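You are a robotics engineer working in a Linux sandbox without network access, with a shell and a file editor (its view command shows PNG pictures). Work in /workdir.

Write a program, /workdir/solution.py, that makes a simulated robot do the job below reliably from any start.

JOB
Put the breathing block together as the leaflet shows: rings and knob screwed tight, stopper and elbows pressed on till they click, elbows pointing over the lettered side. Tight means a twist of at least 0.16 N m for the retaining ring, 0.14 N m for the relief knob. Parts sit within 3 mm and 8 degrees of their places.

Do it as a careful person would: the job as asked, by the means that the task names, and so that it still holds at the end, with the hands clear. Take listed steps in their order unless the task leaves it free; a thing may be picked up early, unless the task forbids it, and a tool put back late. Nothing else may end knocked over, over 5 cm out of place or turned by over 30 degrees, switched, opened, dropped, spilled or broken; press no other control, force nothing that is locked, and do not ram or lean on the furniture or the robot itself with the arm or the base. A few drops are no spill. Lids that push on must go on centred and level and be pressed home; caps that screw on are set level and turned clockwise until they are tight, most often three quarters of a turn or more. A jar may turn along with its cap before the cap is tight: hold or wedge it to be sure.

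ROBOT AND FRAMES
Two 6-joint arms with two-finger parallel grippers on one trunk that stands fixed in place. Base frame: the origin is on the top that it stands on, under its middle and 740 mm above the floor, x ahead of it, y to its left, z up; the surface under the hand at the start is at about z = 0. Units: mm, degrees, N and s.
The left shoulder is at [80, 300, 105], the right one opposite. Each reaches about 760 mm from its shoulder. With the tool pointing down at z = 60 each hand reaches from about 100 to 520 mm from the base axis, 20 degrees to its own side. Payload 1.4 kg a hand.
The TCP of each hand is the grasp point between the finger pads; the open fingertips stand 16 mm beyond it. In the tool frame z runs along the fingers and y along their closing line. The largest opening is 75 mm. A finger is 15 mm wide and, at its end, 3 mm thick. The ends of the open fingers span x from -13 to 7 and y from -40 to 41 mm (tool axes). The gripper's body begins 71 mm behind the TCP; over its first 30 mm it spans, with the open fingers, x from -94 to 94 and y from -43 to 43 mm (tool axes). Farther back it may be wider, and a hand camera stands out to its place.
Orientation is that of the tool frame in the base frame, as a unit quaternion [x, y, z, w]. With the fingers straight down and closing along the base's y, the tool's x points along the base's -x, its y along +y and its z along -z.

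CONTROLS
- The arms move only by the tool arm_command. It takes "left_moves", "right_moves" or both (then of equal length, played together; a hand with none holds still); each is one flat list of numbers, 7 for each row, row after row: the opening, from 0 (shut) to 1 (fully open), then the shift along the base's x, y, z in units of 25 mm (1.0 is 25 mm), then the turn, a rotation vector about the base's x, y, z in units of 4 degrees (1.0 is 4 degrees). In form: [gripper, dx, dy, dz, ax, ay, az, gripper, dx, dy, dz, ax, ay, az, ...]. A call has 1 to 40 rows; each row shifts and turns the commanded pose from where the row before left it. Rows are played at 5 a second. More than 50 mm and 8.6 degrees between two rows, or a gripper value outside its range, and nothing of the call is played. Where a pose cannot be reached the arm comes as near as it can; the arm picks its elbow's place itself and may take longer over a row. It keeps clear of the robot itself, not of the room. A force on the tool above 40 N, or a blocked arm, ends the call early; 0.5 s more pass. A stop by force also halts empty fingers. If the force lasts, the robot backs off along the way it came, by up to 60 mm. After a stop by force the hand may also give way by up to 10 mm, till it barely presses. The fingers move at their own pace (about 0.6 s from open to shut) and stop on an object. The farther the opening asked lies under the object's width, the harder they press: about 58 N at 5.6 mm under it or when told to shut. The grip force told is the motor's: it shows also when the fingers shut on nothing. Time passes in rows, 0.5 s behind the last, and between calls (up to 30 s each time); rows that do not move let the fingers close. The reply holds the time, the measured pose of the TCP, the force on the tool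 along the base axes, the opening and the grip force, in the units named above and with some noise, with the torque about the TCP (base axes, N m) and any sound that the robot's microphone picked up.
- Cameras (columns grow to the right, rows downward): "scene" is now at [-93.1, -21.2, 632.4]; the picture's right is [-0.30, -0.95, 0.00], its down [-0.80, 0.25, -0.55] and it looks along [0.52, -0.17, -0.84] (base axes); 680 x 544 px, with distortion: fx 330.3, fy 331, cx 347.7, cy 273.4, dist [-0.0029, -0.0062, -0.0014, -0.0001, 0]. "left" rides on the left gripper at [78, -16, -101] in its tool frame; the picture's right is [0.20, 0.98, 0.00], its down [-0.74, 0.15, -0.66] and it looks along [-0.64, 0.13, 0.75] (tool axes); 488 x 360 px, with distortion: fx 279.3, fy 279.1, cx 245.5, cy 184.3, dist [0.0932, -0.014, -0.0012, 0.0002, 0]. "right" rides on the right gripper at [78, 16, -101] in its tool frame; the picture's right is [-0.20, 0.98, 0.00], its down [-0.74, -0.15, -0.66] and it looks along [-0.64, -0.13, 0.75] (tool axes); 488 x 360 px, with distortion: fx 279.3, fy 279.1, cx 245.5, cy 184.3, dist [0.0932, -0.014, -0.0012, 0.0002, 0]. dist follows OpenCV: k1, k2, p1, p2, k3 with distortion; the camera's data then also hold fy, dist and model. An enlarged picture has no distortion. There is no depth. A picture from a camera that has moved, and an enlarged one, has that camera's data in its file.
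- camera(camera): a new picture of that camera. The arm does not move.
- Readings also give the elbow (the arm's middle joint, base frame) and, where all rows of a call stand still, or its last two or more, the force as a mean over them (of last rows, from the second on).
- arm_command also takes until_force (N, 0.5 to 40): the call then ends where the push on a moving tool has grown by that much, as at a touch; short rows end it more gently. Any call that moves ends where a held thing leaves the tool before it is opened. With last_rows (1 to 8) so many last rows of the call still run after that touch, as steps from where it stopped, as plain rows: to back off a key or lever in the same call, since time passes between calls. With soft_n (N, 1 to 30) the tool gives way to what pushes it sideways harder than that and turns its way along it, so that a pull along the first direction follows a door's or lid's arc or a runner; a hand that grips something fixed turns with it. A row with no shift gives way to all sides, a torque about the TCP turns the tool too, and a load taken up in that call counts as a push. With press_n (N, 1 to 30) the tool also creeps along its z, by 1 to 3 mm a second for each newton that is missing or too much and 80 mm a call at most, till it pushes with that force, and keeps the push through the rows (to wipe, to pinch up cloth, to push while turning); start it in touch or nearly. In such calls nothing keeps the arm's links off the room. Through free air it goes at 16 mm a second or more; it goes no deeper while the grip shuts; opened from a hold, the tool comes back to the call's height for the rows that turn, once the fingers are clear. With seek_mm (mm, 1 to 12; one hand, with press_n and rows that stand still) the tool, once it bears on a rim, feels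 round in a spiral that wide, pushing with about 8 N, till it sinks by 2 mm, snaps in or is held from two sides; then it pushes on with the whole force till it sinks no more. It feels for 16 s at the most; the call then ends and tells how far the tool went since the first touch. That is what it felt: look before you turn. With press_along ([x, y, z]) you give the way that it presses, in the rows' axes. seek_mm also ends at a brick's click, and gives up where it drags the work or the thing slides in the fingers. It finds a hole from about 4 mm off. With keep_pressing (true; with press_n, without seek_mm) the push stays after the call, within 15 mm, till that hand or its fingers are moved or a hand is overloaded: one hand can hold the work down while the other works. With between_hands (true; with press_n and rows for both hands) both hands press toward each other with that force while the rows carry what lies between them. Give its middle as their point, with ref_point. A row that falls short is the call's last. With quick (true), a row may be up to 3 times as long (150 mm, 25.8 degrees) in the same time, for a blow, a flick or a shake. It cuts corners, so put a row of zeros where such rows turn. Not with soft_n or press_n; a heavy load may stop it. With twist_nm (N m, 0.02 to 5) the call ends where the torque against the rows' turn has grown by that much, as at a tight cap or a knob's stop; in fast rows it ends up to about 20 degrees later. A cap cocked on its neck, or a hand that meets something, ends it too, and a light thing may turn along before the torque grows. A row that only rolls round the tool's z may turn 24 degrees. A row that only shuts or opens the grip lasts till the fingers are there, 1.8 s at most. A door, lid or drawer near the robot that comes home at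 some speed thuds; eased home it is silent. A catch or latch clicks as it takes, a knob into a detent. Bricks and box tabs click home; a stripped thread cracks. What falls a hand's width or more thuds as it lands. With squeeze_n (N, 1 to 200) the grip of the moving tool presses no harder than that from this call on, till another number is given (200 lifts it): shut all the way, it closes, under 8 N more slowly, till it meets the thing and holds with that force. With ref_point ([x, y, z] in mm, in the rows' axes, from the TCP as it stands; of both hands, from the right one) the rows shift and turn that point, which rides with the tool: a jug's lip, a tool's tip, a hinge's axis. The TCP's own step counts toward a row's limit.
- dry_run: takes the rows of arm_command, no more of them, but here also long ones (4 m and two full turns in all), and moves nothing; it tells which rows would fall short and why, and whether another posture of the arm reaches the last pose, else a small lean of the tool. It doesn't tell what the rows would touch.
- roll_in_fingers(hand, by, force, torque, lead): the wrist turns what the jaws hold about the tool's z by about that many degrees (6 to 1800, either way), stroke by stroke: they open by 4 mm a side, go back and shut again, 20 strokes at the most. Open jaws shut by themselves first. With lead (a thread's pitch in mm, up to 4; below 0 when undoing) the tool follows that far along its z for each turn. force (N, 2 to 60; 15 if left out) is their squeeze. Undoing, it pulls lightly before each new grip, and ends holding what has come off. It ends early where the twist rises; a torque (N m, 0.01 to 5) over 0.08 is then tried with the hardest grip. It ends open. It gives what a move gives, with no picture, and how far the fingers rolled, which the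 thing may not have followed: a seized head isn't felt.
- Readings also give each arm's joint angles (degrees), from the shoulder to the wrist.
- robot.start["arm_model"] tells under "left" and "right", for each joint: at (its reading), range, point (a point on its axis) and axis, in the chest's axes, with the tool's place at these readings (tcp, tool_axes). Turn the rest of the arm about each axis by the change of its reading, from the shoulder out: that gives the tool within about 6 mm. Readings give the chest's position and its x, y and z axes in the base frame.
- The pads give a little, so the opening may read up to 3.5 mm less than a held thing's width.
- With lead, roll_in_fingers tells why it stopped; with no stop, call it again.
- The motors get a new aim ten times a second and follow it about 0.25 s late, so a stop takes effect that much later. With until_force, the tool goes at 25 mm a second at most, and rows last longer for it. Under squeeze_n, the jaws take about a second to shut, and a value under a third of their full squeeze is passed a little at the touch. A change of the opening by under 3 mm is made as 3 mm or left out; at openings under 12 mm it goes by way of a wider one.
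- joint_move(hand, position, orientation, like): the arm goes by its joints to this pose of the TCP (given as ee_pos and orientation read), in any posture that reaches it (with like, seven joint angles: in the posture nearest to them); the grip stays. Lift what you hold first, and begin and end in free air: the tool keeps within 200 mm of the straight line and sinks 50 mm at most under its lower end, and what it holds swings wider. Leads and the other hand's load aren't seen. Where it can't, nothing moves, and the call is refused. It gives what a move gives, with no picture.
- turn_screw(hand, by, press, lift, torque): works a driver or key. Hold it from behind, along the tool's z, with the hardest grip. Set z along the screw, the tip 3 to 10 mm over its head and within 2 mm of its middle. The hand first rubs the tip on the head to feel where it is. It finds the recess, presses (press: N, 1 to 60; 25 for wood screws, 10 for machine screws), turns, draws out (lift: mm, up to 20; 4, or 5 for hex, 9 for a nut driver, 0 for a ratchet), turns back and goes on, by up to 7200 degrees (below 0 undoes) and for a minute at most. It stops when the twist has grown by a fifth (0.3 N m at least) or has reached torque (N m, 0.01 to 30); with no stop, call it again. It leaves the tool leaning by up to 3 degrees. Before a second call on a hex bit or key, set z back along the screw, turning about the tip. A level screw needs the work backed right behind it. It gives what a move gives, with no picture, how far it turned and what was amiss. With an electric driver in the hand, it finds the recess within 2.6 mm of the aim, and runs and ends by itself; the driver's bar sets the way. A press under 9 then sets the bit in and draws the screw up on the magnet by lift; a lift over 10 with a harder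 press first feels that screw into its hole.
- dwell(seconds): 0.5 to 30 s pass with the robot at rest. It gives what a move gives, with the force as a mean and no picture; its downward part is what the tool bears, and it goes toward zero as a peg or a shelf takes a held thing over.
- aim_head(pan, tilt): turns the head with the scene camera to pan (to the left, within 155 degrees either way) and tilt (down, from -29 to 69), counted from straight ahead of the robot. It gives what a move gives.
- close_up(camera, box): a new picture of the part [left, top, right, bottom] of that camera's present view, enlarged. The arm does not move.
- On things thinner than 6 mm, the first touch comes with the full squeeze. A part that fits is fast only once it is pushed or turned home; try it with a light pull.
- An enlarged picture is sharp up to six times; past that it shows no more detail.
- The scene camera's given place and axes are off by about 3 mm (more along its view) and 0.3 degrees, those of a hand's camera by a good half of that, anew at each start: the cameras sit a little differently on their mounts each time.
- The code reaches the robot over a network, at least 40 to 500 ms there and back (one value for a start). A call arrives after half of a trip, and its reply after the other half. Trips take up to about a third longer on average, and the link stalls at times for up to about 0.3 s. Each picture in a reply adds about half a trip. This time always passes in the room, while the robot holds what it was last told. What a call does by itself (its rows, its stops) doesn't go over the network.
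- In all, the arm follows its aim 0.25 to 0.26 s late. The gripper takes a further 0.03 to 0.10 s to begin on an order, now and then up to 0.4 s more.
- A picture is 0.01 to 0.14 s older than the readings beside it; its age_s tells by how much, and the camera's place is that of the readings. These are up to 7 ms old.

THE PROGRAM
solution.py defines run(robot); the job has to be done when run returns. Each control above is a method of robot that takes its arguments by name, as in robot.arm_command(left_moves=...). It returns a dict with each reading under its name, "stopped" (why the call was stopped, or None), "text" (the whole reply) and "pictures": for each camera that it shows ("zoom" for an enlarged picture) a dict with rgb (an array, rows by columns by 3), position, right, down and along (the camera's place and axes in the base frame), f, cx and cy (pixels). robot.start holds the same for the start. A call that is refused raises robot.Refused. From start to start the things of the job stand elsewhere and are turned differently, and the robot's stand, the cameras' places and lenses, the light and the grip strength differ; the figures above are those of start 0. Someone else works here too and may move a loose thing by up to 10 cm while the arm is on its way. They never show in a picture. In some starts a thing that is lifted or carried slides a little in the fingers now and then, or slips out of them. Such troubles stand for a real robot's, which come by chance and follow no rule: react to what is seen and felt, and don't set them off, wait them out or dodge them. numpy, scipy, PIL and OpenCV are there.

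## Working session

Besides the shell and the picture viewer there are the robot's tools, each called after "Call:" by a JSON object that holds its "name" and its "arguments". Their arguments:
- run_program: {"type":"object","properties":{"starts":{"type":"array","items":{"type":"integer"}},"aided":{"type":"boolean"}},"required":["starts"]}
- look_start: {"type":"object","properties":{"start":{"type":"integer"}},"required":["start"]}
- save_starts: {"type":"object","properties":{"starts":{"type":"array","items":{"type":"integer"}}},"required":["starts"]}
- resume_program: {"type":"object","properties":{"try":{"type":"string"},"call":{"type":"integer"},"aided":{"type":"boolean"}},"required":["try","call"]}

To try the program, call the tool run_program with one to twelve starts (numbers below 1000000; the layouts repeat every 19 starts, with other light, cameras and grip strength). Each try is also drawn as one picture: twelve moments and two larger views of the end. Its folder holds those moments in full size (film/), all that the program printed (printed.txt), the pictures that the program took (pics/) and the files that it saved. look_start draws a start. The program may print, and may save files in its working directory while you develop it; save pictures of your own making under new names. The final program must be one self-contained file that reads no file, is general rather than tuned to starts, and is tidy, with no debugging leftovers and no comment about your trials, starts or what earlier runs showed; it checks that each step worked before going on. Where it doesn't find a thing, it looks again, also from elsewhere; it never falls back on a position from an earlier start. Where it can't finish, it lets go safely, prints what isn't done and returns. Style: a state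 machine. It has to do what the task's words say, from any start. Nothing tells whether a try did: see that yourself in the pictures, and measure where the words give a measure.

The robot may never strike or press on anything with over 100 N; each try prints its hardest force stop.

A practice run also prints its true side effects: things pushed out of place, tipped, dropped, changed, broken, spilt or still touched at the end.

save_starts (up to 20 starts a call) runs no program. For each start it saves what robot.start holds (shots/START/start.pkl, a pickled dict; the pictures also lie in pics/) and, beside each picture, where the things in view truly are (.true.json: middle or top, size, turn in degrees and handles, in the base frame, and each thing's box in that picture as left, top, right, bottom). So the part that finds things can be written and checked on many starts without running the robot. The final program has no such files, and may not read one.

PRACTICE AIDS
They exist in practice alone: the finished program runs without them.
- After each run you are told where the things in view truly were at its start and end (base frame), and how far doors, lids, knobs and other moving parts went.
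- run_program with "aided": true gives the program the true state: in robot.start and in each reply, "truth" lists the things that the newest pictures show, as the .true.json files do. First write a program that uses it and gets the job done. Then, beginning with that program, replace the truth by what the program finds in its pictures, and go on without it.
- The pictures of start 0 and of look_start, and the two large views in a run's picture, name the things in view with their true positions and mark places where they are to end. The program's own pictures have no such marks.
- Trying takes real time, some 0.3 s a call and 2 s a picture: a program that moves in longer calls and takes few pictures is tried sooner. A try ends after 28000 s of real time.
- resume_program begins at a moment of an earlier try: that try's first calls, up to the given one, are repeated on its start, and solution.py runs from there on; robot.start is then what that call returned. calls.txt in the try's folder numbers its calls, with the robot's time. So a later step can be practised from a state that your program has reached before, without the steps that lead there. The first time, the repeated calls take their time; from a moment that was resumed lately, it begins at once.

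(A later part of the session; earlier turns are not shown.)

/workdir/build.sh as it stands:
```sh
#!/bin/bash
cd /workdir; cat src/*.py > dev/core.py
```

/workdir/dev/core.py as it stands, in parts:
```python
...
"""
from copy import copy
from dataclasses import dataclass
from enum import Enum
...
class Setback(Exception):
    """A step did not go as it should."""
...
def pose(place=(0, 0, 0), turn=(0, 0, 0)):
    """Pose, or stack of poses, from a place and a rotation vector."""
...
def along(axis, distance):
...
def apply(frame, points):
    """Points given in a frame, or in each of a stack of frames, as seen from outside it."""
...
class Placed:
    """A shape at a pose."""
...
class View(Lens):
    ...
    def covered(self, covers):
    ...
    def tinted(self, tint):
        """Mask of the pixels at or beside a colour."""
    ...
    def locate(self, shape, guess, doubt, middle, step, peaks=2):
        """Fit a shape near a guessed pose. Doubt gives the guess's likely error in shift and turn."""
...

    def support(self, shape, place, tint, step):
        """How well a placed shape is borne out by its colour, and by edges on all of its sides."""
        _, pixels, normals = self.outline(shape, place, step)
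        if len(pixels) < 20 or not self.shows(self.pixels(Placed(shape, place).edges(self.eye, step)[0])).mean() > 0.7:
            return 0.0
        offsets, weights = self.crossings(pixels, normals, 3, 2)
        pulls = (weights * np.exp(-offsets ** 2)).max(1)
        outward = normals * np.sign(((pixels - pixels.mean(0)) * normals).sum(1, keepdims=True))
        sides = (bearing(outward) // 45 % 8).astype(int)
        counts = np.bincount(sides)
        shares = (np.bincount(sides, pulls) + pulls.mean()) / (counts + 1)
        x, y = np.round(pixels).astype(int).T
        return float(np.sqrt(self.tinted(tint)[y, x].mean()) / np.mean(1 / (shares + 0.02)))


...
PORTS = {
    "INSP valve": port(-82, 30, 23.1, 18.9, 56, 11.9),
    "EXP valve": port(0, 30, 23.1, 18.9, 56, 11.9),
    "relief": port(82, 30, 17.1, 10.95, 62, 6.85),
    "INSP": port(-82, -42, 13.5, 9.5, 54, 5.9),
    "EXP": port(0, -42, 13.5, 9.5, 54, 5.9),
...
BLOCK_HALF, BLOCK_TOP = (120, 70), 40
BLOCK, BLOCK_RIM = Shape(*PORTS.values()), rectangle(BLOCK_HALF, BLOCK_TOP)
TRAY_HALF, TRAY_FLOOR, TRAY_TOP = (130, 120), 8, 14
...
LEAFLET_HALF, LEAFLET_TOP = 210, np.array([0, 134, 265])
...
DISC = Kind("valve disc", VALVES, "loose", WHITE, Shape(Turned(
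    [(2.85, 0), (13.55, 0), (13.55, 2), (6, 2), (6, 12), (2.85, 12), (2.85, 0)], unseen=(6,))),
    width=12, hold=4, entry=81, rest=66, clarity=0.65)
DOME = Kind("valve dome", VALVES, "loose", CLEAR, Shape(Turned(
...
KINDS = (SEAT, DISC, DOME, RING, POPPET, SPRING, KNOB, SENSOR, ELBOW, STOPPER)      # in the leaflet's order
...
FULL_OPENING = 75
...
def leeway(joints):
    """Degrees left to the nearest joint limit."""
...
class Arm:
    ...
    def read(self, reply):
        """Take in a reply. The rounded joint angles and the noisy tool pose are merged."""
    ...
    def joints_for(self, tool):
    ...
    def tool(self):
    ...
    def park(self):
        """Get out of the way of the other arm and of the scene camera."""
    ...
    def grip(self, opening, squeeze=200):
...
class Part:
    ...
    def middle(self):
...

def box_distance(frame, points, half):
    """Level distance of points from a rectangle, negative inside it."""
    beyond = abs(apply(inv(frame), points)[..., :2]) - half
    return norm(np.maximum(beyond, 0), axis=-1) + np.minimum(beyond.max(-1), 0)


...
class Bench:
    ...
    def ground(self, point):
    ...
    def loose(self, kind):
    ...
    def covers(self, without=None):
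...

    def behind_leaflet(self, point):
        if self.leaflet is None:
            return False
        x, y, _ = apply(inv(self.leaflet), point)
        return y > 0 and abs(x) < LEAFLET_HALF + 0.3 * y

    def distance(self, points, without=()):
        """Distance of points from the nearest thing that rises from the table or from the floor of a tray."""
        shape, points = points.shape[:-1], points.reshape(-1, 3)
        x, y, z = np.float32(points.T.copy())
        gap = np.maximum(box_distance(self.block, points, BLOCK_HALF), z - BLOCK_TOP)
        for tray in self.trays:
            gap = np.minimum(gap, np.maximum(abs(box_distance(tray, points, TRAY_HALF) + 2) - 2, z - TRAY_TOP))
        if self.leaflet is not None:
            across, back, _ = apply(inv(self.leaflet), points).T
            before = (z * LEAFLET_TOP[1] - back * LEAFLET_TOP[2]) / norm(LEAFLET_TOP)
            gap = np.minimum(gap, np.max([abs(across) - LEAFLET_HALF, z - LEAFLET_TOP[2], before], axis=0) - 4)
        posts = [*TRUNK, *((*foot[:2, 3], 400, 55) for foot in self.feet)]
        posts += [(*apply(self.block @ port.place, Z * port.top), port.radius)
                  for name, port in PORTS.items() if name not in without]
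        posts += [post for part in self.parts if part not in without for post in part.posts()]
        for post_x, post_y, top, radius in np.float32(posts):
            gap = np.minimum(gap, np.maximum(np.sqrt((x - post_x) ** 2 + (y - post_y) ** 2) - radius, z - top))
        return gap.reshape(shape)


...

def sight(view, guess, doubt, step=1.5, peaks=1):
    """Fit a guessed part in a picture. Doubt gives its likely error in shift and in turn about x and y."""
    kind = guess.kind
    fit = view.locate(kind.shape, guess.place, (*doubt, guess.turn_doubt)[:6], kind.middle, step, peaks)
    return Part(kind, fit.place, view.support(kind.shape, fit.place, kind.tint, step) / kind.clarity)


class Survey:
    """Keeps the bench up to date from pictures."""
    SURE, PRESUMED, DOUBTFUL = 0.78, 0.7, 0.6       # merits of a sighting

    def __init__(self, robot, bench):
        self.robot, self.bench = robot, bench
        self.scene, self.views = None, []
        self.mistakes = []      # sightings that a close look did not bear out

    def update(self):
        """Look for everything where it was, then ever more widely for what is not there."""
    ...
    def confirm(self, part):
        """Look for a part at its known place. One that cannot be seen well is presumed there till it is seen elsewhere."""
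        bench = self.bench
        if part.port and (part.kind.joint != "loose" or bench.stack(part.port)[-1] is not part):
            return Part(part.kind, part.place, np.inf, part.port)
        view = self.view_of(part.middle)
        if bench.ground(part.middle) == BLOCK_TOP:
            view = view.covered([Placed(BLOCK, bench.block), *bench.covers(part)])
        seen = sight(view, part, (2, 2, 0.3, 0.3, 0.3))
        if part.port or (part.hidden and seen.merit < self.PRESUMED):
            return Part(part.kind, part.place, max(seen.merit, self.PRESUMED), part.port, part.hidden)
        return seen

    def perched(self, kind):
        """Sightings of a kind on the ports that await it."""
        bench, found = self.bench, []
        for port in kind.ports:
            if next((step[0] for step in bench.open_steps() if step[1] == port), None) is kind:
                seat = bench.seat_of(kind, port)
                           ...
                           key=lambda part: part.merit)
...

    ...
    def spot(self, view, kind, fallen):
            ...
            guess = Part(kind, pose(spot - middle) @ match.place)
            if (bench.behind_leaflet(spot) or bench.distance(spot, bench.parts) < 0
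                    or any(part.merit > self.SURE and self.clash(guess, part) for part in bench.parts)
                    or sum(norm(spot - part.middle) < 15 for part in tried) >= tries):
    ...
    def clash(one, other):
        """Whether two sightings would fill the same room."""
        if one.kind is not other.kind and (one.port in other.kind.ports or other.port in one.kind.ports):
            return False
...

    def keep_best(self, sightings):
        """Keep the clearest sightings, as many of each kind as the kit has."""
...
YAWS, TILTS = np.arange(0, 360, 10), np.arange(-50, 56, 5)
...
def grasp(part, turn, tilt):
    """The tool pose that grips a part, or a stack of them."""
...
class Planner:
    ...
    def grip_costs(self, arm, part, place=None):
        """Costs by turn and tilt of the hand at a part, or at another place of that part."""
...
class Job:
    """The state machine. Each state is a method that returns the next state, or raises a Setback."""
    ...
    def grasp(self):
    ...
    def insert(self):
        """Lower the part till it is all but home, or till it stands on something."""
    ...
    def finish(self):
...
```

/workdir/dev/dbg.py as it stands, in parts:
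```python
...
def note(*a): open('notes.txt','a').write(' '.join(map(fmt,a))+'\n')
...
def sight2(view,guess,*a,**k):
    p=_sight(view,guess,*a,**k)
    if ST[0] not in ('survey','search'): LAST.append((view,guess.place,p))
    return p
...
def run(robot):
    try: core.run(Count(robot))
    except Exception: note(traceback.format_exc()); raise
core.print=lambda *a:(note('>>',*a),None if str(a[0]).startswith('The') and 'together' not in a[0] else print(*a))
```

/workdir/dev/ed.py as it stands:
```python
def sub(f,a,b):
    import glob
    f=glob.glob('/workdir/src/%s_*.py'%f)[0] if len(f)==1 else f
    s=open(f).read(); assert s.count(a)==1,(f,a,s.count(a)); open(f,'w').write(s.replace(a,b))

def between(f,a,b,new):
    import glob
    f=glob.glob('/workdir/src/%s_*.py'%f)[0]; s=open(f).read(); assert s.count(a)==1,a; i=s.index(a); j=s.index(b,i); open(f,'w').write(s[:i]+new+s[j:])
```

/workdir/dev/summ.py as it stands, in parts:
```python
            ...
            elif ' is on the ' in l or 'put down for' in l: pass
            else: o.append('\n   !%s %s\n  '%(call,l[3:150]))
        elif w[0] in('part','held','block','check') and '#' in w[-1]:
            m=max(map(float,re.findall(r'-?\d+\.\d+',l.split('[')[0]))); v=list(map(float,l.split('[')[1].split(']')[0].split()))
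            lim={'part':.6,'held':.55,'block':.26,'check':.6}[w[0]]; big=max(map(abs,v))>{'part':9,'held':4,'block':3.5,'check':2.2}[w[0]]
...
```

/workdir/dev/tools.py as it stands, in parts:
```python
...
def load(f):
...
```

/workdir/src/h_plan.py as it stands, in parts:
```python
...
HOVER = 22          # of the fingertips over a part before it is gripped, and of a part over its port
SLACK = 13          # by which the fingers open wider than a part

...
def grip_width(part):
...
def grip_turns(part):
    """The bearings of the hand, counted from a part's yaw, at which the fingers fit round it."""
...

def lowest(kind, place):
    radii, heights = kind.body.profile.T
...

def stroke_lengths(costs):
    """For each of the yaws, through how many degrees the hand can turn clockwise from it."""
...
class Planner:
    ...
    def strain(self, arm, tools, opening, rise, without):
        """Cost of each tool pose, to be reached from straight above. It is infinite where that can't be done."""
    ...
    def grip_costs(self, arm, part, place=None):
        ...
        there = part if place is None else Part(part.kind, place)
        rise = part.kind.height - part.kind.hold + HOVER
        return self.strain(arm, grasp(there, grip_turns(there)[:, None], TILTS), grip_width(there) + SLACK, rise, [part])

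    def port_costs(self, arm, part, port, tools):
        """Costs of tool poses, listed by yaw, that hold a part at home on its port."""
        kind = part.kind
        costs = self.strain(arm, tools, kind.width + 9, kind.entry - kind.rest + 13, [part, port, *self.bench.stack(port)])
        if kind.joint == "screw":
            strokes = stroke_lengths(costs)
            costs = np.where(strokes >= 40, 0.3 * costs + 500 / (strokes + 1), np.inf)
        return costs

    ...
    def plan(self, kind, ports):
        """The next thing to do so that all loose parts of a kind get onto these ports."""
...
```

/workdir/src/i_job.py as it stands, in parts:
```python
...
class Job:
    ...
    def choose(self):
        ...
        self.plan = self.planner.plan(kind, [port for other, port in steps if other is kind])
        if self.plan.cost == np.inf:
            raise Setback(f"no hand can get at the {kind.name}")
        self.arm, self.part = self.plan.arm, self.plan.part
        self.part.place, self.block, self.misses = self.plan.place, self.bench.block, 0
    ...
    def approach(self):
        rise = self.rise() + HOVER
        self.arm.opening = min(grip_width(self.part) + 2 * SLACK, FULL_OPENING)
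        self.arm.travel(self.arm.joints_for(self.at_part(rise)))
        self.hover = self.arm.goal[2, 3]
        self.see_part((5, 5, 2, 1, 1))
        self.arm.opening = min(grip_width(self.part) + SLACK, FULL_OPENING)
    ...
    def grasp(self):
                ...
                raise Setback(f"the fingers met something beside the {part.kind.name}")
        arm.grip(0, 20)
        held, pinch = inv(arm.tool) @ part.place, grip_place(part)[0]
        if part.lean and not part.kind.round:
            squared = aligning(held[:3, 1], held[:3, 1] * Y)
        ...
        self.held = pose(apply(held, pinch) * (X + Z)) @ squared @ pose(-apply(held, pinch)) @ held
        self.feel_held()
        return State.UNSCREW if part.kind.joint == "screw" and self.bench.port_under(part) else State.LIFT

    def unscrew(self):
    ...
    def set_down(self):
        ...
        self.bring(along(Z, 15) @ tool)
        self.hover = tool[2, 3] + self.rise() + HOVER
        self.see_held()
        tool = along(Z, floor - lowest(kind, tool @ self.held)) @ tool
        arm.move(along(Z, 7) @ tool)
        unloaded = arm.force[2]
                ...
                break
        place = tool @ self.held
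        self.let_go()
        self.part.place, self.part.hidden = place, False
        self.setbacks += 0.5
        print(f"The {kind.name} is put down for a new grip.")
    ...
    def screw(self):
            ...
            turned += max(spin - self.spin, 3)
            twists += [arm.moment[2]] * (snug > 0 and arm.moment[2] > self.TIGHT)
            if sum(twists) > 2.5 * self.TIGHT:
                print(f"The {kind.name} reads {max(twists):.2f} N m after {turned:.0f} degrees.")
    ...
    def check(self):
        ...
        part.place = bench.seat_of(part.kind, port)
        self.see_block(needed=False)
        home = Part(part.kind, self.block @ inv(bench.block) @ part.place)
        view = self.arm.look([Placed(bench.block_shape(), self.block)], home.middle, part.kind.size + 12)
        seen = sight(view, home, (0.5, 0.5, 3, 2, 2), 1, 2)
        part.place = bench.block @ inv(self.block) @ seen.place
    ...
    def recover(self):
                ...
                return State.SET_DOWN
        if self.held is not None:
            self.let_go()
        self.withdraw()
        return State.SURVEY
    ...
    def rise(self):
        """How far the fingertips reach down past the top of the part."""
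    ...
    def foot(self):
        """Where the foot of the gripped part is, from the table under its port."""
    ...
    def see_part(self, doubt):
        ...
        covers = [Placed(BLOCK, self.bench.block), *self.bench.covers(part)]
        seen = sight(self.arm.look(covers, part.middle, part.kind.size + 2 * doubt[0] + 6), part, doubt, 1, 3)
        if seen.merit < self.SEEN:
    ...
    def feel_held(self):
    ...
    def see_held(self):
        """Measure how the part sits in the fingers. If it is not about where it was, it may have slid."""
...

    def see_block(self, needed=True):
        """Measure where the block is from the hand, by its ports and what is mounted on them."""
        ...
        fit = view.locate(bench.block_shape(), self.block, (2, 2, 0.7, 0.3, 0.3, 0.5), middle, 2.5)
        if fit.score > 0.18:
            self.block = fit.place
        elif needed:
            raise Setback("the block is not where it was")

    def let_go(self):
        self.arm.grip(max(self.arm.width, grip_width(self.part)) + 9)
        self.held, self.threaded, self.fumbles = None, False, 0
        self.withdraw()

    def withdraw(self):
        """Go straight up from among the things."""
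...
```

```bash
cd /workdir && python3 dev/summ.py 019
```

```text
019_start0 SCREW call 298 t 604.60 real 617 cpu 50 mb 308 
   seat>R10:1 seat>R10:1 disc>R15:1 [held 0.51 #27] [held 0.52 #28] [held 0.54 #30] disc>R25:5 [part 0.38 #35] 
   !137 APPROACH: the valve disc is not where it was
   disc>R20:5 [part 0.25 #37] 
   !148 APPROACH: the valve disc is not where it was
   disc>R20:5 [part 0.55 #38] 
   !164 GRASP: the fingers are 24 mm apart, which does not fit the valve disc
   
   !169 SET_DOWN: the fingers are 24 mm apart, which does not fit the valve disc
   
   !171 SET_DOWN: the fingers are 24 mm apart, which does not fit the valve disc
   
   !173 SET_DOWN: the fingers are 24 mm apart, which does not fit the valve disc
   
   !175 SET_DOWN: the fingers are 24 mm apart, which does not fit the valve disc
   disc>R10:1 dome>R10:0 dome>R10:0 ring>R5:3 
Traceback (most recent call last): 
TypeError: can't multiply sequence by non-int of type 'numpy.bool'
019_start10 SCREW call 258 t 444.70 real 491 cpu 37 mb 307 
   seat>R10:1 seat>L15:1 
   !92 Lifting to try again: the valve seat stands 16 mm high.
   disc>R10:0 disc>L15:1 dome>R10:1 dome>R15:1 ring>R5:3 
Traceback (most recent call last): 
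TypeError: can't multiply sequence by non-int of type 'numpy.bool'
019_start13 SCREW call 354 t 708.30 real 753 cpu 82 mb 307 
   seat>R10:1 seat>L10:1 disc>R15:1 [part 0.39 #24] 
   !105 APPROACH: the valve disc is not where it was
   disc>R15:1 [part 0.55 #26] [held 0.39 #27] disc>L15:2 dome>R10:1 dome>L15:1 [part 0.08 #58 d16] 
   !204 APPROACH: the valve dome is not where it was
   dome>L15:1 dome~R55:35 [part 0.00 #70 d10] 
   !241 APPROACH: the valve dome is not where it was
   dome~R55:35 [part 0.00 #71] 
   !248 APPROACH: the valve dome is not where it was
   dome~R55:36 [part 0.00 #72] 
   !255 APPROACH: the valve dome is not where it was
   dome>R15:2 [held 1.06 #75 d5] 
   !281 Lifting to try again: the valve dome stands 14 mm high.
   dome>R15:5 [held 1.22 #91 d8] ring>R5:3 
Traceback (most recent call last): 
TypeError: can't multiply sequence by non-int of type 'numpy.bool'
019_start15 SCREW call 247 t 441.70 real 478 cpu 35 mb 307 
   seat>R10:1 seat>R5:1 disc>R10:0 [held 0.47 #25] [held 0.52 #30] disc>R10:0 [held 0.53 #38] [held 0.53 #39] dome>R10:1 dome>R10:1 ring>R5:3 
Traceback (most recent call last): 
TypeError: can't multiply sequence by non-int of type 'numpy.bool'
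019_start3 FINISH call 174 t 289.10 real 334 cpu 34 mb 307 
   seat>R10:1 seat>R15:1 disc>R20:4 [part 0.57 #24] disc>R40:13 
   !140 GRASP: the fingers are 24 mm apart, which does not fit the valve disc
   
   !145 SET_DOWN: the fingers are 24 mm apart, which does not fit the valve disc
   
   !147 SET_DOWN: the fingers are 24 mm apart, which does not fit the valve disc
   
   !149 SET_DOWN: the fingers are 24 mm apart, which does not fit the valve disc
   
   !151 SET_DOWN: the fingers are 24 mm apart, which does not fit the valve disc
   disc>L-50:inf 
   !159 CHOOSE: no hand can get at the valve disc
   disc>L-50:inf 
   !162 CHOOSE: no hand can get at the valve disc
   disc>L-50:inf 
   !165 CHOOSE: no hand can get at the valve disc
   disc>L-50:inf 
   !168 CHOOSE: no hand can get at the valve disc
   disc>L-50:inf 
   !171 CHOOSE: no hand can get at the valve disc
   disc>L-50:inf 
   !174 CHOOSE: no hand can get at the valve disc
   
   !174 Not done: the valve disc on the INSP valve port.
   
   !174 Not done: the valve dome on the INSP valve port.
   
   !174 Not done: the valve dome on the EXP valve port.
   
   !174 Not done: the retaining ring on the INSP valve port.
   
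   !174 Not done: the retaining ring on the EXP valve port.
   
   !174 Not done: the relief poppet on the relief port.
   
   !174 Not done: the relief spring on the relief port.
   
   !174 Not done: the relief knob on the relief port.
   
   !174 Not done: the flow sensor on the INSP port.
   
   !174 Not done: the flow sensor on the EXP port.
   
   !174 Not done: the hose elbow on the INSP port.
   
   !174 Not done: the hose elbow on the EXP port.
   
   !174 Not done: the port stopper on the oxygen port.
  
019_start4 SCREW call 258 t 406.60 real 461 cpu 38 mb 306 
   seat>R10:0 seat>L10:1 disc>R10:1 disc>L15:2 dome>R10:1 
   !184 Lifting to try again: the valve dome stands 14 mm high.
   dome>L10:1 ring>R5:3 [block 0.41 #75 d4] 
Traceback (most recent call last): 
TypeError: can't multiply sequence by non-int of type 'numpy.bool'
```

```bash
cd /workdir && python3 - <<'E'
import sys; sys.path.insert(0,'dev')
from ed import sub
sub('dev/dbg.py',"except Exception: note(traceback.format_exc()); raise","except Exception: note(traceback.format_exc()); raise SystemExit(1)")
sub('dev/dbg.py',"core.print=lambda *a:(note('>>',*a),None if str(a[0]).startswith('The') and 'together' not in a[0] else print(*a))","core.print=lambda *a:note('>>',*a)")
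sub('dev/summ.py',"""            else: o.append('\\n   !%s %s\\n  '%(call,l[3:150]))""","""            elif l==prev or ('Not done' in l and 'Not done' in prev): o.append('!')
            else: o.append('<!%s %s>'%(call,l[3:130].replace('the ',''))); prev=l""")
sub('dev/summ.py',"last=''","last=prev=''")
E
grep -B12 -m1 "24 mm apart" runs/019_start0/notes.txt | cut -c1-120; grep -B12 -m1 "24 mm apart" runs/019_start3/notes.txt | cut -c1-120; python3 dev/mont.py tmp/m.png 4 runs/019_start0/ov/0{27,35,37,38,39}.jpg runs/019_start13/ov/0{24,26,27,58,70,75,91}.jpg
```

```text
    miss [5.1 0.2 3.5] z 189.43 F [1.3 0.6 0.8] w 25.40  
  block [307.6 -225.9] 179.90 2 True views 3 weak [] lack []
CHOOSE call 159 t 331.10 real 337 cpu 37 mb 308
  PLAN valve disc right cost 4.90 at [360.1 154.3 19.4] turn 60 tilt 20 EXP valve lean 0.00
APPROACH call 159 t 331.10 real 337 cpu 37 mb 308
  part 0.55 [1.9 3.9 0.4 0.1 0.2 -0.0] #38
  part 0.60 [-0.6 -1.3 -1.3 -0.3 0.2 0.0] #39
GRASP call 164 t 347.30 real 348 cpu 37 mb 308
    miss [0.9 1.1 -2.7] z 18.70 F [3.5 5.7 1.1] w 25.40  
    miss [0.9 1.0 -1.9] z 18.17 F [2.6 5.8 2.0] w 25.40  
    miss [0.7 0.7 0.0] z 17.15 F [2.1 3.6 2.4] w 25.40  
    miss [2.0 3.3 1.8] z 18.97 F [1.5 2.2 1.1] w 24.00  
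>> GRASP: the fingers are 24 mm apart, which does not fit the valve disc
SURVEY call 131 t 223.40 real 255 cpu 25 mb 307
  block [402.4 -129.8] -153.36 2 True views 3 weak [] lack []
CHOOSE call 135 t 231.60 real 263 cpu 25 mb 307
  PLAN valve disc right cost 12.89 at [679.9 -338.6 14.1] turn 20 tilt 40 INSP valve lean 0.00
APPROACH call 135 t 231.60 real 263 cpu 26 mb 307
  part 0.89 [-1.0 -2.4 -0.1 0.2 0.7 -0.0] #34
  part 0.80 [-0.5 0.3 0.7 -0.1 -0.1 -0.0] #35
GRASP call 140 t 244.00 real 272 cpu 26 mb 307
    miss [-0.3 0.4 -1.1] z 18.79 F [1.4 -0.2 -0.8] w 25.30  
    miss [-0.3 0.4 -0.0] z 18.70 F [-1.0 -0.2 -0.8] w 25.30  
    miss [-0.9 0.7 -1.5] z 14.17 F [6.4 -0.2 1.2] w 25.30  
    miss [-0.5 0.6 -1.3] z 14.39 F [6.7 0.0 0.9] w 24.20  
>> GRASP: the fingers are 24 mm apart, which does not fit the valve disc
```

View /workdir/tmp/m.png

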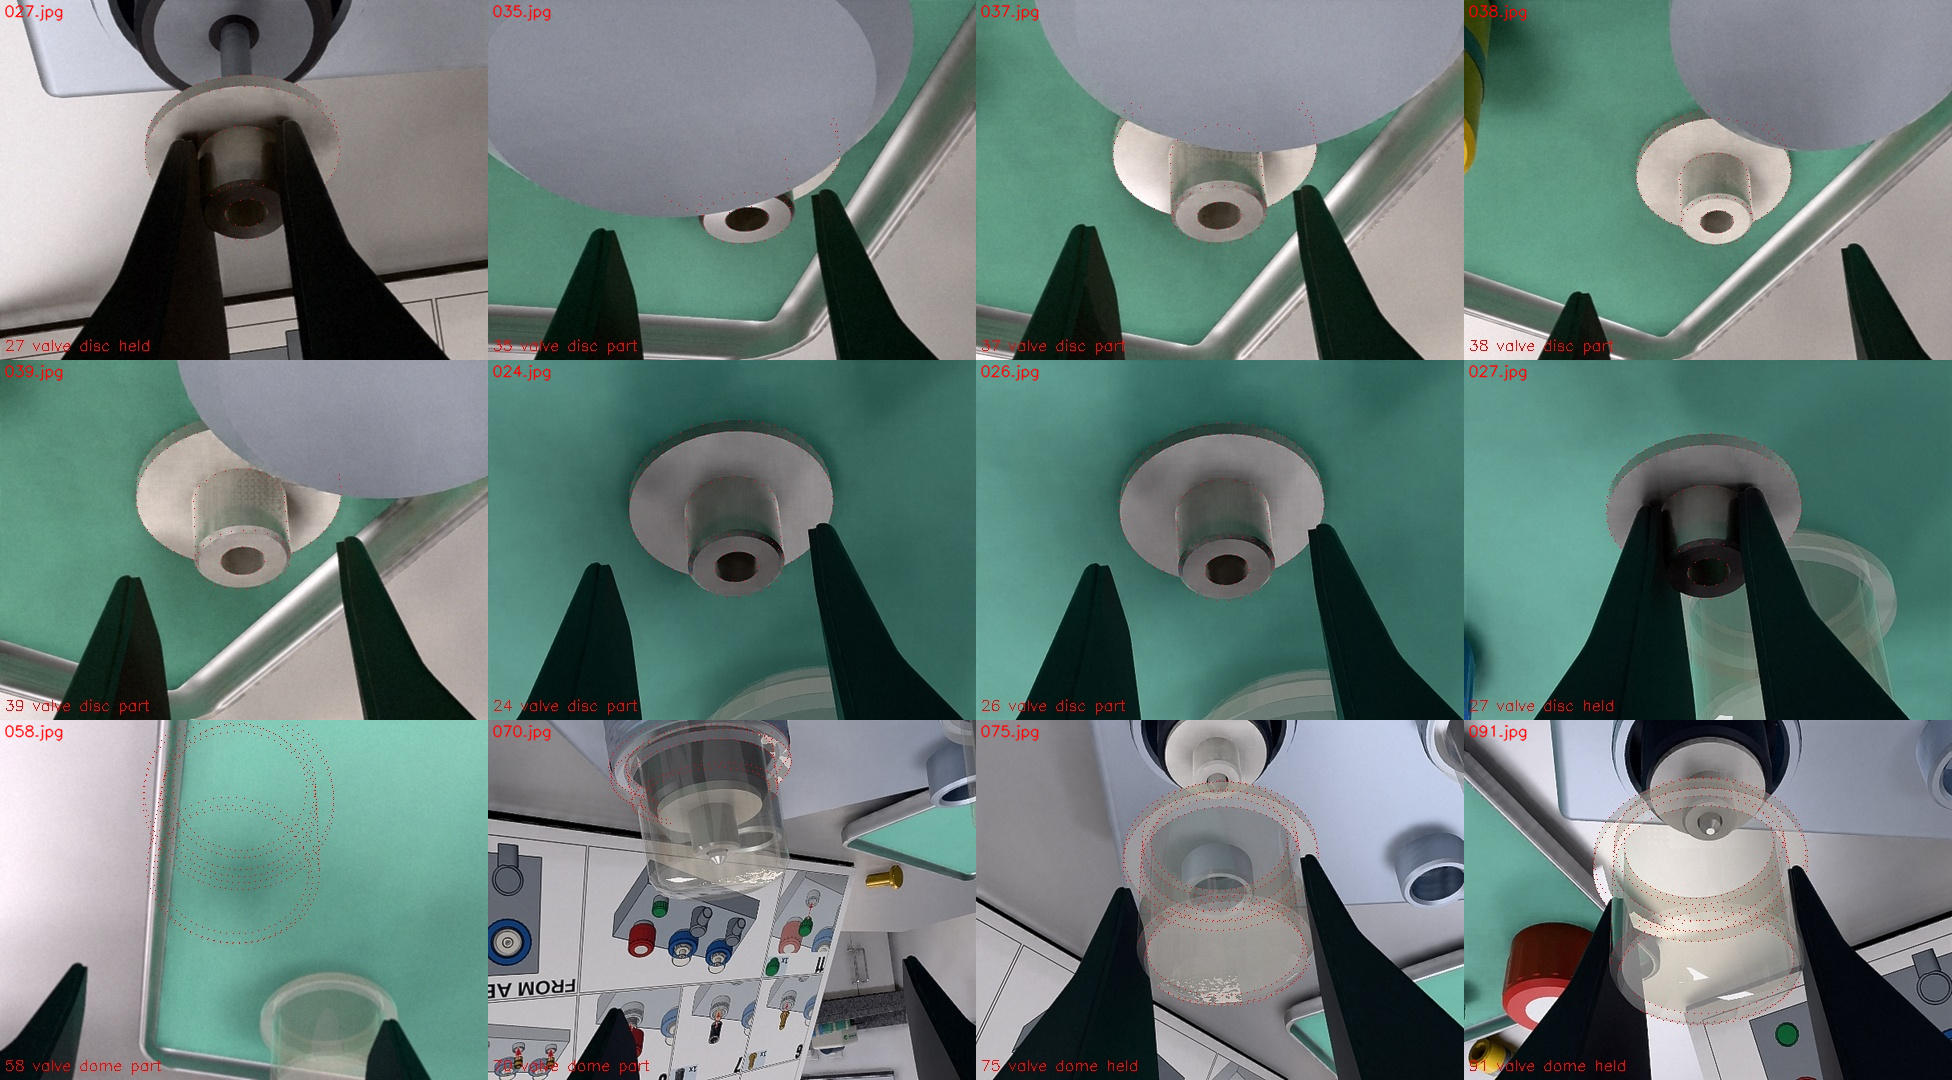

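```bash
cd /workdir && grep "PLAN" runs/019_start3/notes.txt | tail -1; grep -B8 "stands" runs/019_start10/notes.txt runs/019_start4/notes.txt runs/019_start13/notes.txt -h | grep -v held| cut -c1-110; cat > tmp/pl2.py <<'E'
import sys; sys.path.insert(0,'dev'); sys.path.insert(0,'tmp')
from pl1 import *
j=Job(R); b=j.bench; b.block,b.trays,b.leaflet,ps=pickle.load(open('runs/019_start3/bench.pkl','rb'))[-1]; b.parts=[Part(KINDS[k],P,m,port) for k,P,m,port in ps]
p=b.loose(DISC)[0]; print(p.place,p.merit)
for a in j.arms:
    T=grasp(p,YAWS[:,None],TILTS); q=a.joints_for(T); print((leeway(q)>2).sum(), np.isfinite(j.planner.grip_costs(a,p)).sum())
print(b.distance(p.middle,[p]),[box_distance(t,p.middle,TRAY_HALF) for t in b.trays])
E
python3 tmp/pl2.py
```

```text
  PLAN valve disc left cost inf at [438.6 -164.2 46.1] turn 0 tilt -50 INSP valve lean 0.00
    [0.8 -0.3 62.3] F [3.4 -3.8 1.0] M -0.05 spin 60 w 30.10  
  block 0.48 [0.2 0.0 -0.5 0.0 -0.1 0.1] foot [0.7 -0.6 62.8] #18
    [-0.1 -0.6 59.2] F [3.3 -3.9 0.7] M -0.02 spin 60 w 30.10  
  block 0.48 [0.3 0.3 -0.1 -0.0 -0.0 0.0] foot [0.2 -0.9 59.3] #20
INSERT call 92 t 180.40 real 193 cpu 24 mb 307
    [1.7 0.5 56.2] F [1.7 -1.2 2.1] M -0.04 spin 60 w 30.10  
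>> Lifting to try again: the valve seat stands 16 mm high.
--
    [-1.0 0.2 74.1] F [-0.8 0.7 1.4] M -0.05 spin 60 w 36.10  
  block 0.44 [-0.2 -0.6 0.9 0.2 -0.0 0.1] foot [-0.8 0.8 73.3] #51
    [-0.1 -0.1 69.3] F [0.9 2.5 0.6] M -0.03 spin 60 w 36.10  
  block 0.45 [-0.2 -0.4 -0.3 0.2 0.1 -0.0] foot [0.0 0.4 69.5] #53
INSERT call 184 t 301.30 real 334 cpu 32 mb 306
    [-0.1 -1.1 64.4] F [0.7 0.8 8.5] M -0.01 spin 60 w 36.10  
>> Lifting to try again: the valve dome stands 14 mm high.
--
    [-0.2 0.9 71.9] F [2.7 0.9 1.6] M -0.03 spin 0 w 36.50  
  block 0.39 [-1.0 -0.4 0.7 0.0 -0.1 0.0] foot [-0.6 -0.0 71.2] #79
    [-0.9 -0.6 69.0] F [3.5 1.6 1.2] M 0.00 spin 0 w 36.50  
  block 0.37 [0.7 0.1 0.2 -0.0 -0.1 -0.1] foot [-0.6 -0.1 68.7] #81
INSERT call 281 t 577.30 real 601 cpu 65 mb 307
    [-0.3 0.4 63.7] F [1.6 0.7 6.0] M 0.04 spin 0 w 36.50  
>> Lifting to try again: the valve dome stands 14 mm high.
[[   1.      0.     -0.01  438.6 ]
 [   0.      1.      0.   -164.2 ]
 [   0.01   -0.      1.     40.08]
 [   0.      0.      0.      1.  ]] 0.8522595706734637
47 0
331 0
0.8887939453125 [np.float64(224.11405732666634), np.float64(141.02166307398778)]
```

```bash
cd /workdir && python3 - <<'E'
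import sys; sys.path.insert(0,'dev')
from ed import sub, between
sub('i',"            twists += [arm.moment[2]] * (snug > 0 and arm.moment[2] > self.TIGHT)\n","            if snug and arm.moment[2] > self.TIGHT:\n                twists.append(arm.moment[2])\n")
sub('d',"width=12, hold=4, entry=81","width=12, hold=5, entry=81")
sub('h',"SLACK = 13  ","SLACK = 11  ")
# colour only in wide views
sub('c','''    def support(self, shape, place, tint, step):
        """How well a placed shape is borne out by its colour, and by edges on all of its sides."""''','''    def support(self, shape, place, tint, step):
        """How well a placed shape is borne out by edges on all of its sides, and by its colour if one is given."""''')
sub('c',"        return float(np.sqrt(self.tinted(tint)[y, x].mean()) / np.mean(1 / (shares + 0.02)))",
"        colour = np.sqrt(self.tinted(tint)[y, x].mean()) if tint else 1\n        return float(colour / np.mean(1 / (shares + 0.02)))")
between('g',"def sight(","class Survey",'''def sight(view, guess, doubt, close=False):
    """Fit a guessed part in a picture. Close to the hand it lies in shade, so its colour does not count there."""
    kind = guess.kind
    step, peaks, tint = (1, 3, None) if close else (1.5, 1, kind.tint)
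    fit = view.locate(kind.shape, guess.place, (*doubt, guess.turn_doubt)[:6], kind.middle, step, peaks)
    return Part(kind, fit.place, view.support(kind.shape, fit.place, tint, step) / kind.clarity)


''')
s=open('src/i_job.py').read().replace("), 1, 2)","), close=True)").replace("doubt, 1, 3)","doubt, close=True)"); open('src/i_job.py','w').write(s)
sub('g',"    SURE, PRESUMED, DOUBTFUL = 0.78, 0.7, 0.6       # merits of a sighting","    SURE, PRESUMED, DOUBTFUL, FAINT = 0.78, 0.7, 0.6, 0.4       # merits of a sighting")
between('g',"        if bench.ground(part.middle) == BLOCK_TOP:\n            view","    def perched",'''        if bench.ground(part.middle) == BLOCK_TOP:
            view = view.covered([Placed(BLOCK, bench.block), *bench.covers(part)])
        else:
            part.place = along(Z, bench.ground(part.middle) - lowest(part.kind, part.place)) @ part.place
        seen = sight(view, part, (2, 2, 0.3, 0.3, 0.3))
        if part.port:
            return Part(part.kind, part.place, np.inf if seen.merit > self.FAINT else self.PRESUMED, part.port)
        if part.hidden and seen.merit < self.PRESUMED:
            return Part(part.kind, part.place, self.PRESUMED, hidden=True)
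        return seen

''')
sub('g',"""            if (bench.behind_leaflet(spot) or bench.distance(spot, bench.parts) < 0
                    or any(""","""            if (not bench.has_room_for(guess)
                    or any(""")
between('g',"        if one.kind is not other.kind and (one.port in","    def keep_best",'''        apart = norm(one.middle[:2] - other.middle[:2])
        stacked = one.kind is not other.kind and (one.port in other.kind.ports or other.port in one.kind.ports)
        return apart < 0.8 * (one.kind.radius + other.kind.radius) and not stacked

''')
between('f',"    def behind_leaflet","    def distance",'''    def has_room_for(self, part):
        """Whether a loose part could lie there: not in a port or in the robot, nor behind the leaflet."""
        if self.leaflet is not None:
            x, y, _ = apply(inv(self.leaflet), part.middle)
            if y > 0 and abs(x) < LEAFLET_HALF + 0.3 * y:
                return False
        half = min(part.kind.radius, part.kind.height / 2) if 0 < abs(part.lean) < 160 else part.kind.radius
        return (all(norm(part.middle[:2] - (self.block @ port.place)[:2, 3]) > port.radius + 0.7 * half
                    for port in PORTS.values())
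                and all(norm(part.middle[:2] - foot[:2, 3]) > 70 for foot in (pose(), *self.feet)))

''')
s=open('src/h_plan.py').read(); i=s.index('def lowest'); j=s.index('def stroke_lengths'); low=s[i:j]; open('src/h_plan.py','w').write(s[:i]+s[j:])
sub('f',"def box_distance",low.replace("place):\n",'place):\n    """Height of the lowest point of a part."""\n')+"def box_distance")
between('h',"        rise = part.kind.height - part.kind.hold + HOVER\n","    def port_costs",'''        rise = part.kind.height - part.kind.hold
        tools = grasp(there, grip_turns(there)[:, None], TILTS)
        costs = self.strain(arm, tools, grip_width(there) + SLACK, rise + HOVER, [part])
        able = costs < np.inf
        if able.any():
            eyes = apply(tools[able], arm.mount[:3, 3]) + Z * rise
            sight_lines = np.linspace(there.middle, eyes, 20)[1:10]
            costs[able] += np.clip(5 - self.bench.distance(sight_lines, [part]).min(0), 0, 15) ** 2 / 15
        return costs

''')
sub('i',"self.see_part((5, 5, 2, 1, 1))","self.see_part((5, 5, 3, 1, 1))")
sub('i',"min(grip_width(self.part) + 2 * SLACK, FULL_OPENING)","min(2 * self.part.kind.radius + 2 * SLACK, FULL_OPENING)")
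sub('i',"""        arm.grip(0, 20)
""","""        arm.grip(0, 20)
        self.feel_held()
""")
sub('i',"""@ held
        self.feel_held()
""","""@ held
""")
sub('i',"""        if self.plan.cost == np.inf:
""","""        if self.plan.cost == np.inf:
            self.surveyor.mistakes += map(copy, self.bench.loose(kind))
""")
sub('i',"""        if self.held is not None:
            self.let_go()
        self.withdraw()""","""        if arm and arm.opening == 0:
            self.let_go()
        self.withdraw()""")
sub('i',"""        place = tool @ self.held
        self.let_go()
        self.part.place, self.part.hidden = place, False
""","""        self.let_go()
""")
sub('i',"""    def let_go(self):
""","""    def let_go(self):
        if self.held is not None:
            self.part.place, self.part.hidden = self.arm.tool @ self.held, False
""")
sub('i',"""        self.hover = tool[2, 3] + self.rise() + HOVER
        self.see_held()
""","""        self.hover = tool[2, 3] + self.rise() + HOVER
        with suppress(Setback):
            self.see_held()
""")
sub('a',"from copy import copy\n","from contextlib import suppress\nfrom copy import copy\n")
sub('i',"        self.see_block(needed=False)\n","        with suppress(Setback):\n            self.see_block()\n")
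sub('i',"def see_block(self, needed=True)","def see_block(self)")
sub('i',"""        if fit.score > 0.18:
            self.block = fit.place
        elif needed:
            raise Setback("the block is not where it was")
""","""        if fit.score < 0.18:
            raise Setback("the block is not where it was")
        self.block = fit.place
""")
sub('dev/dbg.py',"    if ST[0] not in ('survey','search'): LAST","    if guess.port: note('  mounted',guess.kind.name,p.merit)\n    if ST[0] not in ('survey','search'): LAST")
E
./build.sh; grep -n "close=True" src/i_job.py | wc -l; python3 tmp/pl1.py
```

```text
4
0 1s seat>R10:1 seat>R15:1 disc>R15:1 disc>R25:5 dome>R10:1 dome>R10:1 ring>R5:3 ring>R10:4 popp>R30:5 spri>R20:3 knob>R-10:7 sens>R15:2 sens>R20:2 elbo>R20:4 elbo>L30:4 stop>R20:2
2 3s seat>R10:1 seat>R20:2 disc>R10:1 disc>L20:7 dome>R10:1 dome>L20:2 ring>R5:3 ring>L25:7 popp>L15:1 spri>L15:1 knob>R10:4 sens>L20:2 sens>R15:2 elbo~L10:7 elbo>R15:1 elbo~R20:9 elbo>R15:2 stop>R10:1
3 2s seat>R10:1 seat>R15:1 disc>R20:4 disc>R40:12 dome>R15:1 dome>R20:2 ring>R10:4 ring>R25:7 popp>R20:2 spri>R15:1 knob>R25:6 sens>R20:2 sens>L20:2 elbo>R20:5 elbo~R35:9 elbo>L25:3 stop~R50:19 stop>R10:1
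4 2s seat>R10:1 seat>L10:1 disc>R10:1 disc>L15:2 dome>L10:1 dome>R15:1 ring>R5:3 ring>L5:3 popp>L15:1 spri>L15:1 knob>R20:7 sens>R10:1 sens~L45:14 sens>L15:1 elbo>L15:1 elbo>R10:2 stop>R10:3
9 2s seat>R10:1 seat>R15:1 disc>R15:1 disc>L15:1 dome>R10:1 dome>R20:1 ring>R5:4 ring>L15:6 popp>L15:1 spri>L15:1 knob>R5:3 sens>R10:1 sens>L15:1 elbo>L15:2 elbo>R10:3 stop>R10:2
10 3s seat>R10:1 seat>L15:1 disc>R10:0 disc>L15:1 dome>R10:1 dome>R15:1 ring>R5:3 ring>L20:6 popp>R25:2 spri>L35:7 knob>R5:3 sens>L10:1 sens>R5:4 elbo>L10:7 elbo~R5:7 elbo>R10:1 stop_R0:32 stop~R-40:19 stop>R10:1
13 4s seat>R10:1 seat>L10:1 disc>R15:1 disc>L15:2 dome>R10:1 dome>L15:1 ring>R5:3 ring>L5:4 popp_L25:37 popp~L45:17 popp>L10:0 spri>L10:1 knob>R5:4 sens>L10:1 sens~R45:15 sens>R15:1 elbo>L10:3 elbo~R5:8 elbo>R15:2 stop>R15:1
15 1s seat>R10:1 seat>R10:1 disc>R10:0 disc>R10:1 dome>R10:1 dome>R10:1 ring>R5:3 ring>R5:3 popp>R15:3 spri>R20:4 knob>R-10:5 sens>R10:1 sens>R10:1 elbo>R15:4 elbo>R15:4 stop>R10:1
```

```bash
cd /workdir && python3 - <<'E'
import sys; sys.path.insert(0,'dev')
from ed import sub, between
sub('i','''    def finish(self):
        steps''','''    def finish(self):
        with suppress(Setback):
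            if self.arm and self.arm.opening == 0:
                self.let_go()
            for arm in self.arms:
                arm.park()
        steps''')
E
./build.sh; python3 -c "
import sys; sys.path.insert(0,'/workdir/dev')
import dbg"
```

```text
(no output)
```

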